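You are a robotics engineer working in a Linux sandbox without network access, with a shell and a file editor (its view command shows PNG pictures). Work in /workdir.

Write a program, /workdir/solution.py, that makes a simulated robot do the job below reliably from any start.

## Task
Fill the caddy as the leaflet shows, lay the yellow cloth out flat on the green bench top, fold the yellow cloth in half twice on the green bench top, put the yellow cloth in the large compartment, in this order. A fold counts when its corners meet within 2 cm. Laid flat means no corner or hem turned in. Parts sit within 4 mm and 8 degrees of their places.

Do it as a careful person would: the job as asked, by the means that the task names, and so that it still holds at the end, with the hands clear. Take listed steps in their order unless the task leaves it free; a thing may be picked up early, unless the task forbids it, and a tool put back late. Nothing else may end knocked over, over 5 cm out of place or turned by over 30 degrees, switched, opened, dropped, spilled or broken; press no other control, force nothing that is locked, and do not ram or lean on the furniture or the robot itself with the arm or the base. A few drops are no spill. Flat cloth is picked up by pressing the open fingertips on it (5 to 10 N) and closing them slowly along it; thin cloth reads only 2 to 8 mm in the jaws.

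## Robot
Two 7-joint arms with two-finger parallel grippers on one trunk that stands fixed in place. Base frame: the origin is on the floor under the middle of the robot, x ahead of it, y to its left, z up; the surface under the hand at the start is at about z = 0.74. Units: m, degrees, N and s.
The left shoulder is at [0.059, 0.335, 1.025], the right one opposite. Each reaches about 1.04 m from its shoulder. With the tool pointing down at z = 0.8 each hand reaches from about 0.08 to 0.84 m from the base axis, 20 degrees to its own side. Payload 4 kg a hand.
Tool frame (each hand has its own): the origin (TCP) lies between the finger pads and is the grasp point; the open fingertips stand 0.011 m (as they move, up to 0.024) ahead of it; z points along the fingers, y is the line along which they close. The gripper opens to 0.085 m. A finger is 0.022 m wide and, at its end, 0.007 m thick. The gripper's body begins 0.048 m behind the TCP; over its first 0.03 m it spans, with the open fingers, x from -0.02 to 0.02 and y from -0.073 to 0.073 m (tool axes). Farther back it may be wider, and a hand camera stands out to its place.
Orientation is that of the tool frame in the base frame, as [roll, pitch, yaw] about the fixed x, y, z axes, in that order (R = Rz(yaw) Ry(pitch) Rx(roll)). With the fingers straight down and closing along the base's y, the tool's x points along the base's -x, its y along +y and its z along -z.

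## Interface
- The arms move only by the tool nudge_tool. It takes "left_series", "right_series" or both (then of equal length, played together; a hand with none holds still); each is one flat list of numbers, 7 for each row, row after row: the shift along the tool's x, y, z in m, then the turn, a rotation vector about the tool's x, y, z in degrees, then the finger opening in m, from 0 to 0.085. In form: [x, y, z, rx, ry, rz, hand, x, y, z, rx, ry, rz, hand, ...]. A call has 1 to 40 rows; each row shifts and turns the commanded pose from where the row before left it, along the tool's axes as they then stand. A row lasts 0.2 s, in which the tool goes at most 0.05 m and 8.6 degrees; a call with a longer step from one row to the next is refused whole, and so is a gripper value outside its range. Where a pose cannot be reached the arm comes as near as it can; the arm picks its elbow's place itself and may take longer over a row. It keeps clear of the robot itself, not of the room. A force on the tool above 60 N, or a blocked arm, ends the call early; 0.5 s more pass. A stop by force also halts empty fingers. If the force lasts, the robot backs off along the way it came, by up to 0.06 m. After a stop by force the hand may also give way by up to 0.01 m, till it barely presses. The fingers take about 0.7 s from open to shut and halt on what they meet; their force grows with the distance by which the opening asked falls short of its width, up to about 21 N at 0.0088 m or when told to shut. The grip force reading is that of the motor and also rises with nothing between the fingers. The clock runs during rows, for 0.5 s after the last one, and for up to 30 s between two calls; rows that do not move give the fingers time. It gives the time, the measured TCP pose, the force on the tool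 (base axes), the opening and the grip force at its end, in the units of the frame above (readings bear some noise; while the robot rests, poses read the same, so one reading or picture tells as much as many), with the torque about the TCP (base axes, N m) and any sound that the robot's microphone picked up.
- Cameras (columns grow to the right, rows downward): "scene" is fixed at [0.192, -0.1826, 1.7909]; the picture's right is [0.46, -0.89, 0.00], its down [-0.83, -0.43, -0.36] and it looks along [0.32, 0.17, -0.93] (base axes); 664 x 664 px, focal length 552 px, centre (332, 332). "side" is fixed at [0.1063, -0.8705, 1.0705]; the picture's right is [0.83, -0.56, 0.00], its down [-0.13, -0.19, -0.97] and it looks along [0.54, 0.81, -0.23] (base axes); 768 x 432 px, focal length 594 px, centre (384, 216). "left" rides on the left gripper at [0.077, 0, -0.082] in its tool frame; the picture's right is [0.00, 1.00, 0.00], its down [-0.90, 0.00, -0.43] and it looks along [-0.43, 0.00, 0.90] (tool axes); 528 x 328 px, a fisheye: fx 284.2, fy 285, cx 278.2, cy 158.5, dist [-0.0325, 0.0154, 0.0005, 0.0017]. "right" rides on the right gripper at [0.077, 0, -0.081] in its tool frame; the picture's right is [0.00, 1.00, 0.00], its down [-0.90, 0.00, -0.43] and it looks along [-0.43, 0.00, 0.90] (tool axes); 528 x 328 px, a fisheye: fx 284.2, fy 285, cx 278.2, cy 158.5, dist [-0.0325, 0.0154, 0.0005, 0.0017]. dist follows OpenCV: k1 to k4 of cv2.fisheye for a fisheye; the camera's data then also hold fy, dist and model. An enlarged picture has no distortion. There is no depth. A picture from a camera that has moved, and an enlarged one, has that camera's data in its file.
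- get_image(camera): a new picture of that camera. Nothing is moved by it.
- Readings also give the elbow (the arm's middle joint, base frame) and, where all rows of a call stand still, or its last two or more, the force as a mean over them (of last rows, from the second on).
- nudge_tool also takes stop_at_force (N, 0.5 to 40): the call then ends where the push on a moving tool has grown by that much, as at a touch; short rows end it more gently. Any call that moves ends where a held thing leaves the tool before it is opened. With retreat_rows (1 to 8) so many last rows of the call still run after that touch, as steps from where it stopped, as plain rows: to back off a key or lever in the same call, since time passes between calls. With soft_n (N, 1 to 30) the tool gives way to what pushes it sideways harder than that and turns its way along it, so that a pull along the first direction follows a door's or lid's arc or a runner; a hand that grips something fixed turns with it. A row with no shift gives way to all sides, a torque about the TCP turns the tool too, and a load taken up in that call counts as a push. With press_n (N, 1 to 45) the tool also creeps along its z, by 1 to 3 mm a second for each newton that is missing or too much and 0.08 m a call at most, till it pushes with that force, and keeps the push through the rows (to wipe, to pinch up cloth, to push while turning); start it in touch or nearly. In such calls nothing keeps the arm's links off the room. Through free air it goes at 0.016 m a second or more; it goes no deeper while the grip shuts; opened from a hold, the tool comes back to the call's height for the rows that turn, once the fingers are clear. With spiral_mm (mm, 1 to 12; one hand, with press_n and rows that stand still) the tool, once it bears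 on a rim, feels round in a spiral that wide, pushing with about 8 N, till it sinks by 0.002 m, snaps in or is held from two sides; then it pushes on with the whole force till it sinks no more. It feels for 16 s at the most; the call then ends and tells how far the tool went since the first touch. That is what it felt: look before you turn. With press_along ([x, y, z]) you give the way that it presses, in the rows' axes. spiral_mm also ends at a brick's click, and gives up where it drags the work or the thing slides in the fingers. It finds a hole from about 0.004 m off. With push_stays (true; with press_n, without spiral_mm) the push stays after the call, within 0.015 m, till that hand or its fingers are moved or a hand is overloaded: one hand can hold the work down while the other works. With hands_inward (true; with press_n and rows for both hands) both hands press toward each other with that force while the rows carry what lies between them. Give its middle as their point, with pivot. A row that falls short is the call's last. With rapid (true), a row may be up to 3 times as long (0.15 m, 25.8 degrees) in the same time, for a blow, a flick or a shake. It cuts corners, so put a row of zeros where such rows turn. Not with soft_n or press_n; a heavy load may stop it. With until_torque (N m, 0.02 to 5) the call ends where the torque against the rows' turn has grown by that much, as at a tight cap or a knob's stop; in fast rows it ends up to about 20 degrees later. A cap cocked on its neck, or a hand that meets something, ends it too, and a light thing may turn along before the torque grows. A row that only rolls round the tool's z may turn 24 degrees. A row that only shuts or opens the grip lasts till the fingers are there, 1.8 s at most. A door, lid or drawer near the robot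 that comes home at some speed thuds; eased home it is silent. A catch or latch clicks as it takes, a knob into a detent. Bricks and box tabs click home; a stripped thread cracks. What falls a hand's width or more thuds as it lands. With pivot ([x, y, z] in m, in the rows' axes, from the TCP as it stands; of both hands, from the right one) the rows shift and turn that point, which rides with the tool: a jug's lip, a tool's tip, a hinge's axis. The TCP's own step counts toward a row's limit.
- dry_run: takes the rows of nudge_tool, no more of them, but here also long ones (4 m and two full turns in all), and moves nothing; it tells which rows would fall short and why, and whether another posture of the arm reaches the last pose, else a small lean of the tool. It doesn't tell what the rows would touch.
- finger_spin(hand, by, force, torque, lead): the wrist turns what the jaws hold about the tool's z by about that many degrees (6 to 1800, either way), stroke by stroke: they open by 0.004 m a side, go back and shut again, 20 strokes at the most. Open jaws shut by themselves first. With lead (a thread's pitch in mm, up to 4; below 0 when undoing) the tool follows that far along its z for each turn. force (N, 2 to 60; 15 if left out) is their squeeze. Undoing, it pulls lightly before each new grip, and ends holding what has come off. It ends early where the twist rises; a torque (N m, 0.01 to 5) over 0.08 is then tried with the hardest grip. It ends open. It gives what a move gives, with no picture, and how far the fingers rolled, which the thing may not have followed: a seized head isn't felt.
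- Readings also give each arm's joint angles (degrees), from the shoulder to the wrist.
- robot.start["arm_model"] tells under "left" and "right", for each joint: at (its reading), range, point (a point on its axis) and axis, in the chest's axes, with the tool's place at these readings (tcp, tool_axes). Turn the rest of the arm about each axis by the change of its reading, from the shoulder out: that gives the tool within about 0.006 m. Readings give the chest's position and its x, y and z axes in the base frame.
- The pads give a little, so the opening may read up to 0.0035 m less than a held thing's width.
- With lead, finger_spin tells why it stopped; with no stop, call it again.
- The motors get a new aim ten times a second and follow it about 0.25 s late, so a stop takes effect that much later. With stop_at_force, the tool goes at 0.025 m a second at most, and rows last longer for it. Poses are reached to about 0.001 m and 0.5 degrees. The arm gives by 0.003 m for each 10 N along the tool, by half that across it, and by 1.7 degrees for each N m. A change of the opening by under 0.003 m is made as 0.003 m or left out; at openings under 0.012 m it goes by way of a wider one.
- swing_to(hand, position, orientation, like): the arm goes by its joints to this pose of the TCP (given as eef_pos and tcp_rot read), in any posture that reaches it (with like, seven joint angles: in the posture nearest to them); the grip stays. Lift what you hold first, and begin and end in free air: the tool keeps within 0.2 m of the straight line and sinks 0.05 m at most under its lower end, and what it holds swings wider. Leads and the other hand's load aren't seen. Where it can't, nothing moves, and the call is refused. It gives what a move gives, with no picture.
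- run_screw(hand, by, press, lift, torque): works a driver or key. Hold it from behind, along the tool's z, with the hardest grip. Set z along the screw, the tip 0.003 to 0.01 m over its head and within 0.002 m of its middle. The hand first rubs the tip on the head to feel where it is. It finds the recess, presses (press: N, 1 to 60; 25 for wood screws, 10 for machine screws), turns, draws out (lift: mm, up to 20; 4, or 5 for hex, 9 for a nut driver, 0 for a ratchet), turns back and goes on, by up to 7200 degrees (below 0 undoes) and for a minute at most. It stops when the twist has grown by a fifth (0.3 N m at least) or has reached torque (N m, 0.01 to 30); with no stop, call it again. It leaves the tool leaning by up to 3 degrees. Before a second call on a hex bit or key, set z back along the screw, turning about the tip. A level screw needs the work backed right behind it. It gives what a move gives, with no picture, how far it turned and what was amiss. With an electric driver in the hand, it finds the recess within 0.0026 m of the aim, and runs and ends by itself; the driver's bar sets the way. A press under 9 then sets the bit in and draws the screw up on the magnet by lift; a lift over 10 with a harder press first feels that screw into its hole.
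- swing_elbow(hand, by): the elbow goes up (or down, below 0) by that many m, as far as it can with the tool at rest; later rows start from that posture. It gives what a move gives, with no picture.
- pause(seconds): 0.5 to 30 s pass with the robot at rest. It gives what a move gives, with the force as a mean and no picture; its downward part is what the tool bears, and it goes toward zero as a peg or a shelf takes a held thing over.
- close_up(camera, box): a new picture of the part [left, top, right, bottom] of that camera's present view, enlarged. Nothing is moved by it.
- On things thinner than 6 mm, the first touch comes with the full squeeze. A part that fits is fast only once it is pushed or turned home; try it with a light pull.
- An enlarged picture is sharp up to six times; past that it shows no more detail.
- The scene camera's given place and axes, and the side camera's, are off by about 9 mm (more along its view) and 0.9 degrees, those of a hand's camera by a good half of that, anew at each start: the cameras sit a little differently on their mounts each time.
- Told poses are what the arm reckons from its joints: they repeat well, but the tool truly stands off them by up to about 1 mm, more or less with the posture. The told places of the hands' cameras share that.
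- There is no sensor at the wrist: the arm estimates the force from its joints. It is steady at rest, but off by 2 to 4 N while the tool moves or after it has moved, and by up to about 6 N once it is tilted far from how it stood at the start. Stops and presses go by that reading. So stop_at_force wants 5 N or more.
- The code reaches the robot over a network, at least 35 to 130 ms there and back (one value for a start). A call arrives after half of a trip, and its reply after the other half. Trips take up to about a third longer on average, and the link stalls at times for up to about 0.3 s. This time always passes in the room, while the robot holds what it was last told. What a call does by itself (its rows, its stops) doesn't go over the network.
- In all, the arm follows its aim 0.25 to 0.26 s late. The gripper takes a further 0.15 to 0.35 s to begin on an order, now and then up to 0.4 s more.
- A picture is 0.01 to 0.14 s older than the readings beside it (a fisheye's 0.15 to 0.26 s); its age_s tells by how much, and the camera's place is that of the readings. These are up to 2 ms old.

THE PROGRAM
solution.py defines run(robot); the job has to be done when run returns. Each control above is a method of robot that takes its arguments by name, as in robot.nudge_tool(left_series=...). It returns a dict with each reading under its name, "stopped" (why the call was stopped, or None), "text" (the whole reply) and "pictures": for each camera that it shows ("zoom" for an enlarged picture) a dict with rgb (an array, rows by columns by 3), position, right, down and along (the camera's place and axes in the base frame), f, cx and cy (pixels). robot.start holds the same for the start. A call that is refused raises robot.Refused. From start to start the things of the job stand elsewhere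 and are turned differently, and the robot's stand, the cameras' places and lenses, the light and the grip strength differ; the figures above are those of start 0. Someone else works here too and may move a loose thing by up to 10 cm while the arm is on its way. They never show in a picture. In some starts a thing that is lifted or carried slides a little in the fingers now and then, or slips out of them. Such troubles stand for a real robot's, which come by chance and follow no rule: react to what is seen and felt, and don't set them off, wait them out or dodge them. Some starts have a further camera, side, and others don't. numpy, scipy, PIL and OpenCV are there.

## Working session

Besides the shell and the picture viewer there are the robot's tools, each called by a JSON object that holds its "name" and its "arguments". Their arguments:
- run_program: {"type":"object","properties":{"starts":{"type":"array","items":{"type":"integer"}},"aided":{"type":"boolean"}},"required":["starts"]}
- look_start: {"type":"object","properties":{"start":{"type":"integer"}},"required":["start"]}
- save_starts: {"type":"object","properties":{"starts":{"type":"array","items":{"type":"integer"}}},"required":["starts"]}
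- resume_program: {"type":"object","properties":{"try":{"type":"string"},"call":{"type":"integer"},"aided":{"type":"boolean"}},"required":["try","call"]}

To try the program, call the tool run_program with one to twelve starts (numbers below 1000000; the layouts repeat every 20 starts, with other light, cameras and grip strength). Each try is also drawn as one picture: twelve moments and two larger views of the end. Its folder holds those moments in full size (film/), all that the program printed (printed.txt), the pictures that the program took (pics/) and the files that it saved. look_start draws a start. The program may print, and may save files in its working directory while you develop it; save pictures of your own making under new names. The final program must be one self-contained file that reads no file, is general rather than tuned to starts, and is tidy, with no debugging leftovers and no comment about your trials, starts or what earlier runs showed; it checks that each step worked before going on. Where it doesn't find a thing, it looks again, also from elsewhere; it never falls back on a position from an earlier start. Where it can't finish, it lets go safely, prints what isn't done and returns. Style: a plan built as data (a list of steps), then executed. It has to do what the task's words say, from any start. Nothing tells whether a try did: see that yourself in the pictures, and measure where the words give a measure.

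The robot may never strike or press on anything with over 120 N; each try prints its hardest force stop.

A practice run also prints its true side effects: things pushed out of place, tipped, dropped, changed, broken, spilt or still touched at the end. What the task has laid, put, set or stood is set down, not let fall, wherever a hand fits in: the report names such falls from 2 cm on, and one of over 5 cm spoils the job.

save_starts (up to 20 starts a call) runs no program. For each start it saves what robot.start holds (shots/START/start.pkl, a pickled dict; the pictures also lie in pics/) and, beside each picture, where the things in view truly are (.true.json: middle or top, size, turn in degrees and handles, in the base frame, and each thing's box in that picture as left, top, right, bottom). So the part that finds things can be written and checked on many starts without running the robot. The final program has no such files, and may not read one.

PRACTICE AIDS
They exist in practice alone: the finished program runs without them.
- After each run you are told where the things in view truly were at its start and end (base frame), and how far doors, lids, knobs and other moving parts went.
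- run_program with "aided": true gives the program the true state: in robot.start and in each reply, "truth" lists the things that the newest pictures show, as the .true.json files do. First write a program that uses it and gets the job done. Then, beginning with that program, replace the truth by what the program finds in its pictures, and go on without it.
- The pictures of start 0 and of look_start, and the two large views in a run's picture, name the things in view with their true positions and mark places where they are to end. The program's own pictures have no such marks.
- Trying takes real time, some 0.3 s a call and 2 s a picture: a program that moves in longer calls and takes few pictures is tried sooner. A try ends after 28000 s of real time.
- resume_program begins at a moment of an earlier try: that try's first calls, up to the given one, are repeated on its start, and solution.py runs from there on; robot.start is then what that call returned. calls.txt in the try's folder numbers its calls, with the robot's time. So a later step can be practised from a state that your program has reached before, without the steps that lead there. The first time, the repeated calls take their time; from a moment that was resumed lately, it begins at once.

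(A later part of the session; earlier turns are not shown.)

View /workdir/my/a.png

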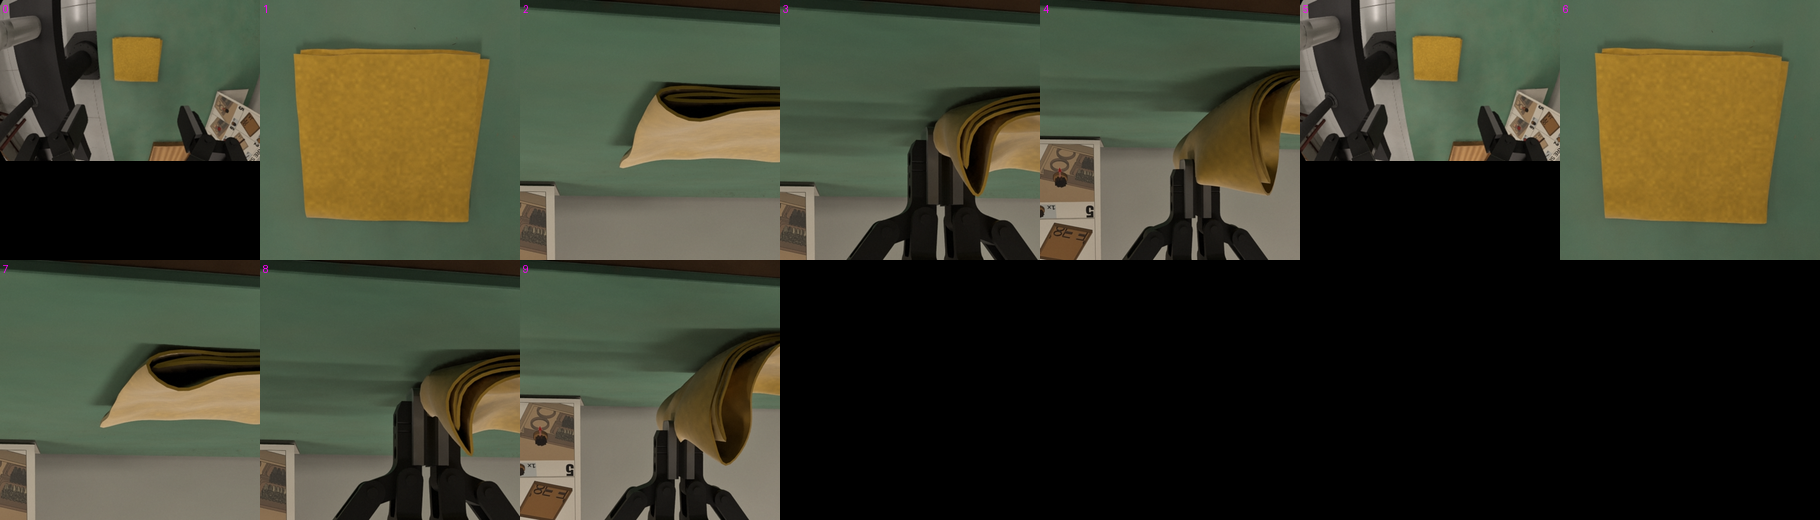

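```bash
cd /workdir; wc -l dev/src/*.py; cat dev/src/10_motion.py
```

```text
   434 dev/src/10_motion.py
    81 dev/src/20_camera.py
   201 dev/src/30_sight.py
   248 dev/src/40_things.py
    82 dev/src/50_workplace.py
   308 dev/src/60_filling.py
    96 dev/src/70_sheet.py
   218 dev/src/75_holds.py
   296 dev/src/80_cloth.py
    70 dev/src/90_plan.py
  2034 total
"""Fill a shoe care caddy, then spread, fold and stow its cloth, with two arms."""
import itertools
from dataclasses import dataclass, field, replace
from functools import cached_property
from typing import Callable

import cv2
import numpy as np
from scipy import ndimage
from scipy.optimize import least_squares, minimize
from scipy.spatial import cKDTree
from scipy.spatial.transform import Rotation

SIDES = ("left", "right")
UP = np.array([0.0, 0.0, 1.0])
BENCH = 0.74
WIDE_OPEN = 0.085


class Trouble(Exception):
    """A step cannot go on as planned."""


class Mishap(Exception):
    """Something went amiss that a fresh look and another go can mend."""


# ---------------------------------------------------------------- geometry

def unit(vector):
    vector = np.asarray(vector, float)
    return vector / (np.linalg.norm(vector, axis=-1, keepdims=True) + 1e-12)


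def length(vector):
    return np.linalg.norm(vector, axis=-1)


def wrap(angle, period=360.0):
    return (angle + period / 2) % period - period / 2


def bearing(vector):
    return float(np.degrees(np.arctan2(vector[1], vector[0])))


def toward(angle):
    return np.array([np.cos(np.radians(angle)), np.sin(np.radians(angle))])


def across(vector):
    """The vector turned a quarter turn to the left."""
    vector = np.asarray(vector)
    return np.stack([-vector[..., 1], vector[..., 0]], -1)


def cross2(a, b):
    return a[..., 0] * b[..., 1] - a[..., 1] * b[..., 0]


def at_height(points, z):
    points = np.asarray(points, float)[..., :2]
    return np.concatenate([points, np.broadcast_to(z, points.shape[:-1])[..., None]], -1)


def spin(angle):
    c, s = toward(angle)
    return np.array([[c, -s, 0.0], [s, c, 0.0], [0.0, 0.0, 1.0]])


def turn_matrix(rotvec):
    return cv2.Rodrigues(np.asarray(rotvec, float))[0]


def turn_vector(matrix):
    return Rotation.from_matrix(matrix).as_rotvec()


def block(xs, ys, zs):
    """The corners of a box."""
    return np.array(list(itertools.product(xs, ys, zs)))


@dataclass(frozen=True)
class Spot:
    """A place and a turn on the level."""
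    xy: np.ndarray
    yaw: float = 0.0

    def place(self, points):
        points = np.asarray(points, float)
        size = points.shape[-1]
        return points @ spin(self.yaw)[:size, :size].T + at_height(self.xy, 0.0)[:size]

    def local(self, points):
        return (np.asarray(points)[..., :2] - self.xy) @ spin(self.yaw)[:2, :2]

    def gap(self, points, size):
        """How far points lie outside a rectangle of this size that stands here."""
        over = np.abs(self.local(points)) - np.asarray(size[:2]) / 2
        return length(np.maximum(over, 0.0)) + np.minimum(over.max(-1), 0.0)


FINGERS_DOWN = np.diag([-1.0, 1.0, -1.0])


@dataclass(frozen=True)
class Pose:
    """A tool pose: the hand's camera looks along `heading`; `lean` tips the tool about the base's x and y."""
    pos: np.ndarray
    heading: float = 0.0
    lean: np.ndarray = field(default_factory=lambda: np.zeros(2))

    @property
    def axes(self):
        return turn_matrix(np.radians([*self.lean, 0.0])) @ spin(self.heading) @ FINGERS_DOWN

    @staticmethod
    def from_axes(pos, axes):
        pivot = np.cross(-UP, axes[:, 2])
        lean = unit(pivot) * np.arctan2(length(pivot), -axes[2, 2])
        upright = turn_matrix(-lean) @ axes
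        return Pose(np.array(pos, float), bearing(-upright[:, 0]), np.degrees(lean[:2]))

    def shifted(self, shift):
        return replace(self, pos=self.pos + shift)

    def at(self, z):
        return replace(self, pos=at_height(self.pos, z))

    def blend(self, other, share):
        return Pose(self.pos + share * (other.pos - self.pos),
                    self.heading + share * (other.heading - self.heading),
                    self.lean + share * (other.lean - self.lean))


def lean_toward(direction, angle):
    """The lean that swings the fingertips toward a level direction."""
    return -across(unit(np.asarray(direction)[:2])) * angle


def fingertip(opening):
    """How far the fingertips stand ahead of the TCP."""
    return np.sqrt(0.0605 ** 2 - (opening / 2 - 0.0052) ** 2) - 0.0367


# Balls (x, y, z, radius in the tool frame) that stand for the fingers, the gripper, its camera and the wrist.
HAND_BALLS = np.array([(0, 0.025, 0, 0.025), (0, -0.025, 0, 0.025), (0, 0.04, -0.05, 0.035), (0, -0.04, -0.05, 0.035),
                       (0, 0, -0.11, 0.05), (0.077, 0, -0.095, 0.035), (0, 0, -0.22, 0.09)])


def with_tips_at(point, heading, lean=np.zeros(2), opening=0.0):
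    """The pose that has the point midway between the fingertips."""
    pose = Pose(np.asarray(point, float), heading, lean)
    return pose.shifted(-fingertip(opening) * pose.axes[:, 2])


# ---------------------------------------------------------------- arms

class Arm:
    """One arm's kinematics, its commanded pose and its latest readings."""

    ELBOW_CHOICES = (-30, -10, -50, 10, -70, 30)

    def __init__(self, side, start):
        self.side = side
        self.sign = 1.0 if side == "left" else -1.0
        model = start["arm_model"][side]
        chest, origin = np.array(start["chest axes"]).T, np.array(start["chest position"])
        self.reference = np.radians(model["at"])
        self.limits = np.radians(model["range"])
        self.points = np.array(model["point"]) @ chest.T + origin
        self.pivots = unit(np.array(model["axis"]) @ chest.T)
        self.tcp = chest @ model["tcp"] + origin
        self.tool = Rotation.from_matrix(chest @ np.array(model["tool_axes"]).T).as_matrix()
        tip, self.straight_axes, joints, _ = self.forward(np.zeros(7))
        self.shoulder = at_height(joints[0], joints[1][2])
        self.links = np.diff([joints[1][2], joints[3][2], joints[5][2], tip[2]])
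        self.room = lambda pose: 1.0
        self.take_readings(start)
        self.aim = self.pose
        self.opening = min(self.width, WIDE_OPEN)

    def take_readings(self, reply):
        axes = Rotation.from_euler("xyz", reply[f"{self.side}_tcp_rot"], degrees=True).as_matrix()
        self.pose = Pose.from_axes(reply[f"{self.side}_eef_pos"], axes)
        self.joints = np.radians(reply[f"{self.side}_joint angles"])
        self.width = reply[f"{self.side}_grip_width"]
        self.force = np.array(reply.get(f"{self.side}_mean force", reply[f"{self.side}_contact_force"]))

    def forward(self, joints):
        turn, shift, points, pivots = np.eye(3), np.zeros(3), [], []
        for angle, point, pivot in zip(joints - self.reference, self.points, self.pivots):
            points.append(turn @ point + shift)
            pivots.append(turn @ pivot)
            step = turn_matrix(pivot * angle)
            shift = shift + turn @ (point - step @ point)
            turn = turn @ step
        return turn @ self.tcp + shift, turn @ self.tool, np.array(points), np.array(pivots)

    def settle(self, joints, pose):
        """The nearest joint angles that give the pose, or None."""
        goal = pose.axes
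        for _ in range(12):
            tip, axes, points, pivots = self.forward(joints)
            error = np.concatenate([pose.pos - tip, 0.3 * cv2.Rodrigues(goal @ axes.T)[0].ravel()])
            if length(error) < 3e-4:
                return joints
            jacobian = np.vstack([np.cross(pivots, tip - points).T, 0.3 * pivots.T])
            step = jacobian.T @ np.linalg.solve(jacobian @ jacobian.T + 1e-5 * np.eye(6), error)
            joints = joints + step * min(1.0, 0.4 / np.abs(step).max())
        return None

    def margin(self, joints):
        """Degrees left to the nearest joint limit."""
        return float(np.degrees(np.minimum(joints - self.limits[:, 0], self.limits[:, 1] - joints).min()))

    def posture_with(self, pose, elbow):
        """Joint angles for a pose with the third joint at about `elbow` degrees, or None."""
        upper, fore, hand = self.links
        reach = pose.pos - hand * pose.axes[:, 2] - self.shoulder
        bend = (reach @ reach - upper ** 2 - fore ** 2) / (2 * upper * fore)
        if abs(bend) > 0.995:
            return None
        q3, q4 = np.radians(elbow), np.arccos(bend)
        out, aside, along = fore * np.sin(q4) * np.cos(q3), fore * np.sin(q4) * np.sin(q3), upper + fore * bend
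        if abs(reach[2]) > np.hypot(out, along):
            return None
        q2 = np.arccos(reach[2] / np.hypot(out, along)) - np.arctan2(out, along)
        ahead = out * np.cos(q2) + along * np.sin(q2)
        q1 = np.arctan2(aside, ahead) - self.sign * np.arctan2(reach[1], reach[0])
        joints = np.array([q1, q2, q3, q4, 0.0, 0.0, 0.0])
        wrist = self.straight_axes @ self.forward(joints)[1].T @ pose.axes @ self.straight_axes.T
        joints[4:] = (self.sign * np.arctan2(wrist[1, 2], wrist[0, 2]), np.arccos(np.clip(wrist[2, 2], -1, 1)),
                      self.sign * np.arctan2(wrist[2, 1], -wrist[2, 0]))
        return self.settle(joints, pose)

    def posture(self, pose, margin=8.0):
        """Comfortable joint angles for a pose that is clear of the room, or None."""
        if self.room(pose) < 0.004:
            return None
        for elbow in self.ELBOW_CHOICES:
            joints = self.posture_with(pose, elbow)
            if joints is not None and self.margin(joints) >= margin:
                return joints
        return None

    def follow(self, joints, poses, margin=3.0):
        """The joint angles after running through the poses, or None where a joint runs out."""
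        for pose in poses:
            joints = self.settle(joints, pose)
            if joints is None or self.margin(joints) < margin:
                return None
        return joints

    def wind(self, joints, start, goal, short=False):
        """The goal with its heading unwrapped for a straight move from start, and the joints there."""
        least = wrap(goal.heading - start.heading)
        for change in (least,) if short else (least, least - np.copysign(360.0, least)):
            end = replace(goal, heading=start.heading + change)
            count = 1 + int(max(length(end.pos - start.pos) / 0.08, abs(change) / 30,
                                length(end.lean - start.lean) / 20))
            poses = [start.blend(end, (k + 1) / count) for k in range(count)]
            reached = self.follow(joints, poses, min(3.0, self.margin(joints)))
            if reached is not None and min(map(self.room, poses)) > min(0.0, self.room(start) - 0.002):
                return end, reached
        return None, None

    def can_run(self, route):
        """Whether the arm can go along these straight legs from where it is."""
        pose, joints = self.aim, self.joints
        for goal in route:
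            pose, joints = self.wind(joints, pose, goal)
            if pose is None:
                return False
        return True

    def spare_reach(self, wrists):
        """How far places of the wrist lie within its reach."""
        distance = length(wrists - self.shoulder)
        return np.minimum(self.links[:2].sum() - distance, distance - 0.29)

    def around(self, azimuth, radius, z):
        return at_height(self.shoulder[:2] + radius * toward(azimuth), z)

    def raised(self, pose, height):
        """The pose at this height or more, drawn toward the middle of the arm's range as far as its reach needs."""
        pose = pose.at(max(pose.pos[2], height))
        middle = Pose(self.around(bearing(pose.pos - self.shoulder), 0.5, pose.pos[2]), pose.heading)
        options = (pose.blend(middle, share) for share in (0.0, 0.1, 0.2, 0.4, 0.7))
        return next((option for option in options if self.posture(option) is not None), middle)

    def routes(self, goal, height):
        """Ways to a goal that cross over at this height or more, the plainest first."""
        start = self.aim
        up, over = self.raised(start, height), self.raised(goal, height)
        yield [up, over, goal]
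        azimuth = np.mean([bearing(pose.pos - self.shoulder) for pose in (start, goal)])
        middle = self.around(azimuth, 0.5, max(height, min(up.pos[2], over.pos[2])))
        for heading in (start.heading, goal.heading, self.sign * 140):
            yield [up, Pose(middle, heading), over, goal]
        for share in (0.5, 0.0):
            yield [replace(up, lean=up.lean * share), Pose(middle, self.sign * 140), over, goal]


def eased(count):
    """Shares of a move after each of its rows, starting and ending gently."""
    ramp = np.arange(1, count + 1)
    speed = np.minimum(np.minimum(ramp, ramp[::-1]) / 2.5, 1.0)
    return np.cumsum(speed) / speed.sum()


def rows_needed(start, goal, speed):
    steps = max(length(goal.pos - start.pos) / (0.2 * speed),
                (abs(goal.heading - start.heading) + length(goal.lean - start.lean)) / 8.0)
    return next(n for n in itertools.count(max(1, int(steps))) if np.diff(eased(n), prepend=0).max() * steps <= 1)


class Rig:
    """The robot's controls, in base-frame poses."""

    def __init__(self, robot):
        self.robot = robot
        self.arms = {side: Arm(side, robot.start) for side in SIDES}
        self.left, self.right = self.arms["left"], self.arms["right"]

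    def other(self, arm):
        return self.right if arm is self.left else self.left

    def call(self, control, **arguments):
        try:
            reply = getattr(self.robot, control)(**arguments)
        except self.robot.Refused as refusal:
            for arm in self.arms.values():
                arm.aim = arm.pose
            raise Mishap(f"a move was refused ({refusal})") from refusal
        for arm in self.arms.values():
            arm.take_readings(reply)
        return reply

    def rest(self, seconds=0.5):
        self.call("pause", seconds=seconds)

    def play(self, tracks, **options):
        """Runs {arm: [(pose, opening), ...]} row by row; returns why it stopped, or None."""
        total = len(next(iter(tracks.values())))
        size = int(np.ceil(total / np.ceil(total / 40)))
        for first in range(0, total, size):
            series = {}
            for arm, track in tracks.items():
                rows = []
                for pose, opening in track[first:first + size]:
                    axes = arm.aim.axes
                    rows += [*(axes.T @ (pose.pos - arm.aim.pos)), *np.degrees(turn_vector(axes.T @ pose.axes)),
                             min(max(opening, 0.0), WIDE_OPEN)]
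                    arm.aim, arm.opening = pose, opening
                series[f"{arm.side}_series"] = [round(float(value), 6) for value in rows]
            stopped = self.call("nudge_tool", **series, **options)["stopped"]
            for arm in tracks:
                off = np.degrees(length(turn_vector(arm.aim.axes.T @ arm.pose.axes)))
                if stopped or "press_n" in options or length(arm.aim.pos - arm.pose.pos) > 0.008 or off > 3:
                    arm.aim = arm.pose
            if stopped:
                return stopped
        return None

    def move(self, routes, speed=0.2, openings=None, still=0, short=False, **options):
        """Moves {arm: [poses]} along straight legs, the arms in step; returns why it stopped, or None.

        Unless `short`, a hand turns the long way round where its wrist needs that.
        """
        openings = {arm: (openings or {}).get(arm, arm.opening) for arm in routes}
        tracks = {arm: [] for arm in routes}
        last = {arm: (arm.aim, arm.joints) for arm in routes}
        for goals in zip(*routes.values()):
            legs = {}
            for arm, goal in zip(routes, goals):
                start, joints = last[arm]
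                last[arm] = arm.wind(joints, start, goal, short)
                if last[arm][0] is None:
                    log('  unreachable?',arm.side,goal.pos,round(goal.heading),goal.lean.round())
                    last[arm] = replace(goal, heading=start.heading + wrap(goal.heading - start.heading)), joints
                legs[arm] = (start, last[arm][0])
            count = max(rows_needed(start, goal, speed) for start, goal in legs.values())
            for arm, (start, goal) in legs.items():
                tracks[arm] += [(start.blend(goal, share), openings[arm]) for share in eased(count)]
        for track in tracks.values():
            track += track[-1:] * still
        return self.play(tracks, **options)

    def go(self, arm, *poses, opening=None, **options):
        return self.move({arm: poses}, openings=None if opening is None else {arm: opening}, **options)

    def grip(self, openings, rows=1):
        """Changes the openings {arm: opening} in so many rows, with the tools at rest."""
        self.play({arm: [(arm.aim, value) for value in np.linspace(arm.opening, opening, rows + 1)[1:]]
                   for arm, opening in openings.items()})

    def feel(self, arm, goal, expected):
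        """Moves toward a goal till the tool touches; a touch above the height expected is felt for once more."""
        for _ in range(2):
            touched = self.go(arm, goal, speed=0.03, stop_at_force=7)
            if not touched or arm.pose.pos[2] < expected + 0.002:
                break
        return bool(touched)

    def bear_down(self, arm, poses, newtons):
        """Runs through poses, one a row, while pressing straight down."""
        down = [float(value) for value in -arm.aim.axes[2]]
        self.play({arm: [(pose, arm.opening) for pose in poses]}, press_n=newtons, press_along=down)

    def swing(self, arm, pose, joints):
        """Goes by the joints to a pose, in the posture given."""
        angles = Rotation.from_matrix(pose.axes).as_euler("xyz", degrees=True)
        reply = self.call("swing_to", hand=arm.side, position=[float(v) for v in pose.pos],
                          orientation=[float(v) for v in angles], like=[float(v) for v in np.degrees(joints)])
        arm.aim = arm.pose if reply["stopped"] or length(arm.pose.pos - pose.pos) > 0.008 else pose
        return reply["stopped"]

    def travel(self, arm, goal, height, **options):
        """Rises to a height, crosses over and comes down to the goal."""
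        route = next(filter(arm.can_run, arm.routes(goal, height)), None)
        if route is None:
            raise Mishap(f"the {arm.side} arm finds no way to {np.round(goal.pos, 3)}")
        return self.go(arm, *route, **options)

    def trim(self, arm, goal):
        """Takes out what the measured pose is off from the goal."""
        for _ in range(3):
            shift, turn = goal.pos - arm.pose.pos, goal.axes @ arm.pose.axes.T
            if length(shift) < 4e-4 and length(turn_vector(turn)) < np.radians(0.15):
                break
            aim = Pose.from_axes(arm.aim.pos + 0.8 * shift, turn_matrix(0.8 * turn_vector(turn)) @ arm.aim.axes)
            self.play({arm: [(aim, arm.opening)] * 2})
```

```bash
cd /workdir; cat dev/src/75_holds.py
```

```text
# ---------------------------------------------------------------- holding and laying cloth

NIP_DEPTH = 0.034


def nod(angle):
    return turn_matrix(np.radians([0.0, angle, 0.0]))


@dataclass(frozen=True)
class Nip:
    """Where cloth is pinched up: the fingers meet at `point`, closing along `inward`, toward the cloth's body.

    With `still` at 1 the inner finger rests and the outer one goes the whole `span`; at 0 both go alike.
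    In the air `inward` is turned by `slant` from the way that the cloth hangs.
    """
    point: np.ndarray
    inward: np.ndarray
    slant: float = 0.0
    span: float = 0.044
    still: float = 1.0
    wad: tuple = (0.0009, 0.025)    # the openings that tell of a good hold
    floor: float = 0.0              # height of what the cloth lies on
    roll: float = 0.0               # how far the fingers lean to point inward
    press: float = 8.0              # the push on the fingertips; with none they skim the bench

    @staticmethod
    def at_corner(corner, slant=0.0):
        return Nip(corner.tip + NIP_DEPTH * corner.inward, corner.inward, slant)

    @staticmethod
    def at_hem(edge, inward):
        return Nip(edge + 0.056 * inward, inward)


@dataclass(frozen=True)
class Hold:
    """A hand at a Nip; `facing` (1 or -1) picks the side that its camera is on, `pitch` leans it that way."""
    arm: Arm
    nip: Nip
    facing: int
    pitch: float

    def pose(self, point, height, turn, opening):
        axes = turn @ spin(90 * self.facing) @ nod(self.pitch) @ FINGERS_DOWN
        height += 0.008 * abs(toward(self.pitch)[1])
        return Pose.from_axes(at_height(point, BENCH + height) - fingertip(opening) * axes[:, 2], axes)

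    def on_bench(self, height, opening=0.0):
        nip = self.nip
        point = nip.point - nip.inward * nip.still * opening / 2
        height += nip.floor + abs(toward(nip.roll)[1]) * (opening / 2 + 0.007)
        return self.pose(point, height, spin(bearing(nip.inward)) @ nod(-nip.roll), opening)

    def in_lane(self, lane, offset, stage, face, opening=0.0):
        back, aside, height, sag, roll = stage
        turn = spin(lane.yaw) @ nod(sag) @ spin(face * self.nip.slant) @ nod(-roll) @ spin(90 - 90 * face)
        return self.pose(lane.place([back, aside + face * offset]), height, turn, opening)


@dataclass(frozen=True)
class Lay:
    """How hanging cloth is laid in a lane, a Spot at the hands' last place that points along the trailing cloth."""
    hang: float             # length of what hangs from the fingers
    width: float
    run: float              # how far the hands go while they come down
    roll: float             # how far the fingers lean in the end
    low: float              # their height then
    skim: float = 0.0       # a shallow stretch before that, in which the hem meets the bench without buckling
    brush: float = 0.0      # how far aside the skim begins; that strokes out the corner on this side
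    sway: float = 0.0       # a last drag to one side and back, which draws out pleats
    face: int = 1           # -1 lays it other face up, so that the creases of the pinch curl up and can be wiped out
    floor: float = 0.0      # height of what it is laid on
    clear: float = 0.02     # height at which its hem is carried

    @property
    def course(self):
        """Stages: distance back along the lane, distance aside, height, slope of the cloth, lean of the fingers on it."""
        last, top, low = 0.6 * self.sway, self.floor + self.hang, self.floor + self.low
        stages = [(last + self.run + self.skim, self.brush, top + 0.014, 65, 90)]
        stages += [(last + self.run, 0, top - 0.02, 58, 86)] if self.skim else []
        stages += [(last + 0.46 * self.run, 0, top - self.hang / 2, 40, 57 + self.roll / 2), (last, 0, low, 0, self.roll)]
        return stages + [(share * last, aside * self.sway, low, 0, self.roll)
                         for share, aside in ((0.67, 0.7), (0.25, -0.7), (0, 0)) if self.sway]

    @property
    def head(self):
        return *self.course[0][:2], self.hang + self.clear, 65, 90

    @property
    def parting(self):
        back = 0.0008 * self.roll
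        return [(-back, 0, self.floor + 0.045, 0, self.roll), (-back - 0.005, 0, 0.11, 0, self.roll / 2)]

    def ground(self):
        """Points round where the cloth will rest, and round all that it and the hands sweep."""
        def rim(front, back, half, aside):
            share = np.linspace(0, 1, 7)
            return np.array([(front + s * (back - front), y + aside * s ** 2) for s in share for y in (-half, half)]
                            + [(x, y + half * (2 * s - 1)) for s in share[1:-1] for x, y in ((front, 0), (back, aside))])
        return (rim(-0.04, self.hang, self.width / 2, 0.0),
                rim(-0.04 - 0.002 * self.roll, self.head[0], self.width / 2 + 0.7 * self.sway, self.brush))


@dataclass(frozen=True)
class Move:
    """Cloth taken up by one or two Holds `gap` apart, the first on the left as seen along it, and laid in a lane."""
    holds: tuple
    gap: float
    lay: Lay
    lane: Spot

    def poses(self, stage, opening=0.0):
        return {hold.arm: hold.in_lane(self.lane, side * self.gap / 2, stage, self.lay.face, opening)
                for hold, side in zip(self.holds, (1, -1))}

    def rising(self):
        """Poses from the pinch up to the head of the lane."""
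        lay, nips = self.lay, [hold.nip for hold in self.holds]
        first, last = np.mean([nip.point for nip in nips], 0), self.lane.place(lay.head[:2])
        yaw = bearing(-across(nips[0].point - nips[1].point) if len(nips) > 1 else nips[0].inward)
        walled = lay.floor or nips[0].floor
        share = min(0.5, 0.06 / length(last - first)) if walled else 0.5
        midway = Spot(first + share * (last - first), yaw + share * wrap(self.lane.yaw + 90 - 90 * lay.face - yaw))
        hanging = replace(self, lane=midway, lay=replace(lay, face=1))
        return [{hold.arm: hold.on_bench(0.05) for hold in self.holds},
                hanging.poses((0, 0, (1.0 if walled else 0.85) * lay.hang + lay.clear, 70, 75)), self.poses(lay.head)]

    def keys(self):
        return self.rising() + [self.poses(stage) for stage in self.lay.course[1:] + self.lay.parting]


def arms_gap(postures):
    """The least distance between two arms' forearms and hands, given {arm: joints}."""
    bodies = []
    for arm, joints in postures.items():
        tip, axes, points, _ = arm.forward(joints)
        wrist = tip - arm.links[2] * axes[:, 2]
        centres = np.vstack([tip + HAND_BALLS[:, :3] @ axes.T, np.linspace(wrist, points[3], 6)])
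        bodies.append((centres, np.concatenate([HAND_BALLS[:, 3], np.full(6, 0.08)])))
    (ones, radii), (others, more) = bodies
    return float(np.min(length(ones[:, None] - others) - radii[:, None] - more))


class Planner:
    """Finds hands and lanes for cloth."""

    PITCHES = (0, 10, -10, 20, -20)

    def __init__(self, place):
        self.place, self.bench = place, place.bench

    def room(self, points):
        return self.bench.room(points, but=self.bench.cloth)

    def holds(self, arm, nip):
        """The Holds that an arm can take at a Nip, with their postures, the plainest first."""
        fingers = nip.point + np.outer([-nip.span * (1 + nip.still) / 2, nip.span * (1 - nip.still) / 2], nip.inward)
        room = self.bench.compartment_room(fingers) if nip.floor else self.room(fingers)
        if min(room.min() - 0.02, self.bench.inset(fingers).min() - 0.005) < 0:
            return []
        holds = (Hold(arm, nip, facing, pitch) for pitch in self.PITCHES for facing in (1, -1))
        return [(hold, joints) for hold in holds if (joints := arm.posture(hold.on_bench(0.0))) is not None
                and arm.posture(hold.on_bench(0.06, nip.span)) is not None]

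    def crews(self, nips):
        """Ways to share Nips out among the hands: each a list of (Hold, posture), the plainest first."""
        crews = []
        for arms in itertools.permutations(self.place.arms, len(nips)):
            if arms[0].sign * (nips[0].point - nips[-1].point)[1] < 0:
                continue
            for crew in itertools.product(*(self.holds(arm, nip) for arm, nip in zip(arms, nips))):
                gap = arms_gap({hold.arm: joints for hold, joints in crew}) if len(crew) > 1 else 1.0
                if gap > 0.015:
                    twist = sum(abs(np.degrees(joints[6])) for _, joints in crew)
                    crews.append((sum(abs(hold.pitch) for hold, _ in crew) + twist / 40 - 200 * min(gap, 0.05), crew))
        return [crew for _, crew in sorted(crews, key=lambda pair: pair[0])]

    def lanes(self, holds, gap, lay, home):
        """Lanes with room for a Lay, within the arms' reach and near `home`, the best first, each with its cost."""
        grid = block(np.arange(0.2, 0.86, 0.02), np.arange(-0.4, 0.66, 0.03), [0.0])[:, :2]
        if len(holds) > 1:
            yaws = [(turn + 90 - 90 * holds[0].arm.sign * lay.face, abs(turn) / 500) for turn in range(-48, 49, 12)]
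        else:
            yaws = [(bearing(lay.face * holds[0].nip.inward) + turn, abs(turn) / 3000) for turn in range(-180, 180, 15)]
        rest, sweep = lay.ground()
        lanes = []
        for yaw, cost in yaws:
            turned = Move(holds, gap, lay, Spot(np.zeros(2), yaw))
            resting, swept = (grid[:, None] + turned.lane.place(points) for points in (rest, sweep))
            room = np.minimum(self.room(swept).min(1), self.bench.inset(resting).min(1))
            spare = np.min([arm.spare_reach(at_height(grid, 0.0) + pose.pos - arm.links[2] * pose.axes[:, 2])
                            for stage in lay.course + lay.parting for arm, pose in turned.poses(stage).items()], 0)
            cost += length(resting.mean(1) - home) + 4 * np.maximum(0.04 - room, 0) + 4 * np.maximum(0.04 - spare, 0)
            lanes += [(cost[k], Spot(grid[k], yaw)) for k in np.flatnonzero((room > 0.005) & (spare > 0.01))]
        lanes.sort(key=lambda pair: pair[0])
        return lanes[:8] + lanes[8:200:12]

    def feasible(self, move, crew):
        state = {hold.arm: (hold.on_bench(0.0), joints) for hold, joints in crew}
        for poses in move.keys():
            for arm, goal in poses.items():
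                state[arm] = arm.wind(state[arm][1], state[arm][0], goal, short=True)
                if state[arm][0] is None or arm.posture(goal, 5) is None:
                    return False
            if len(crew) > 1 and arms_gap({arm: joints for arm, (_, joints) in state.items()}) < 0.0:
                return False
        return True

    def move(self, nips, gap, lay, home=None, lanes=None):
        """The best Move for these Nips, toward `home` or into one of the lanes given with their costs, or None."""
        options = []
        for rank, crew in enumerate(self.crews(nips)[:20 if lanes else 6]):
            holds = tuple(hold for hold, _ in crew)
            options += [(cost + 0.03 * rank, Move(holds, gap, lay, lane), crew)
                        for cost, lane in lanes or self.lanes(holds, gap, lay, home)]
        options.sort(key=lambda option: option[0])
        return next((move for _, move, crew in options if self.feasible(move, crew)), None)
```

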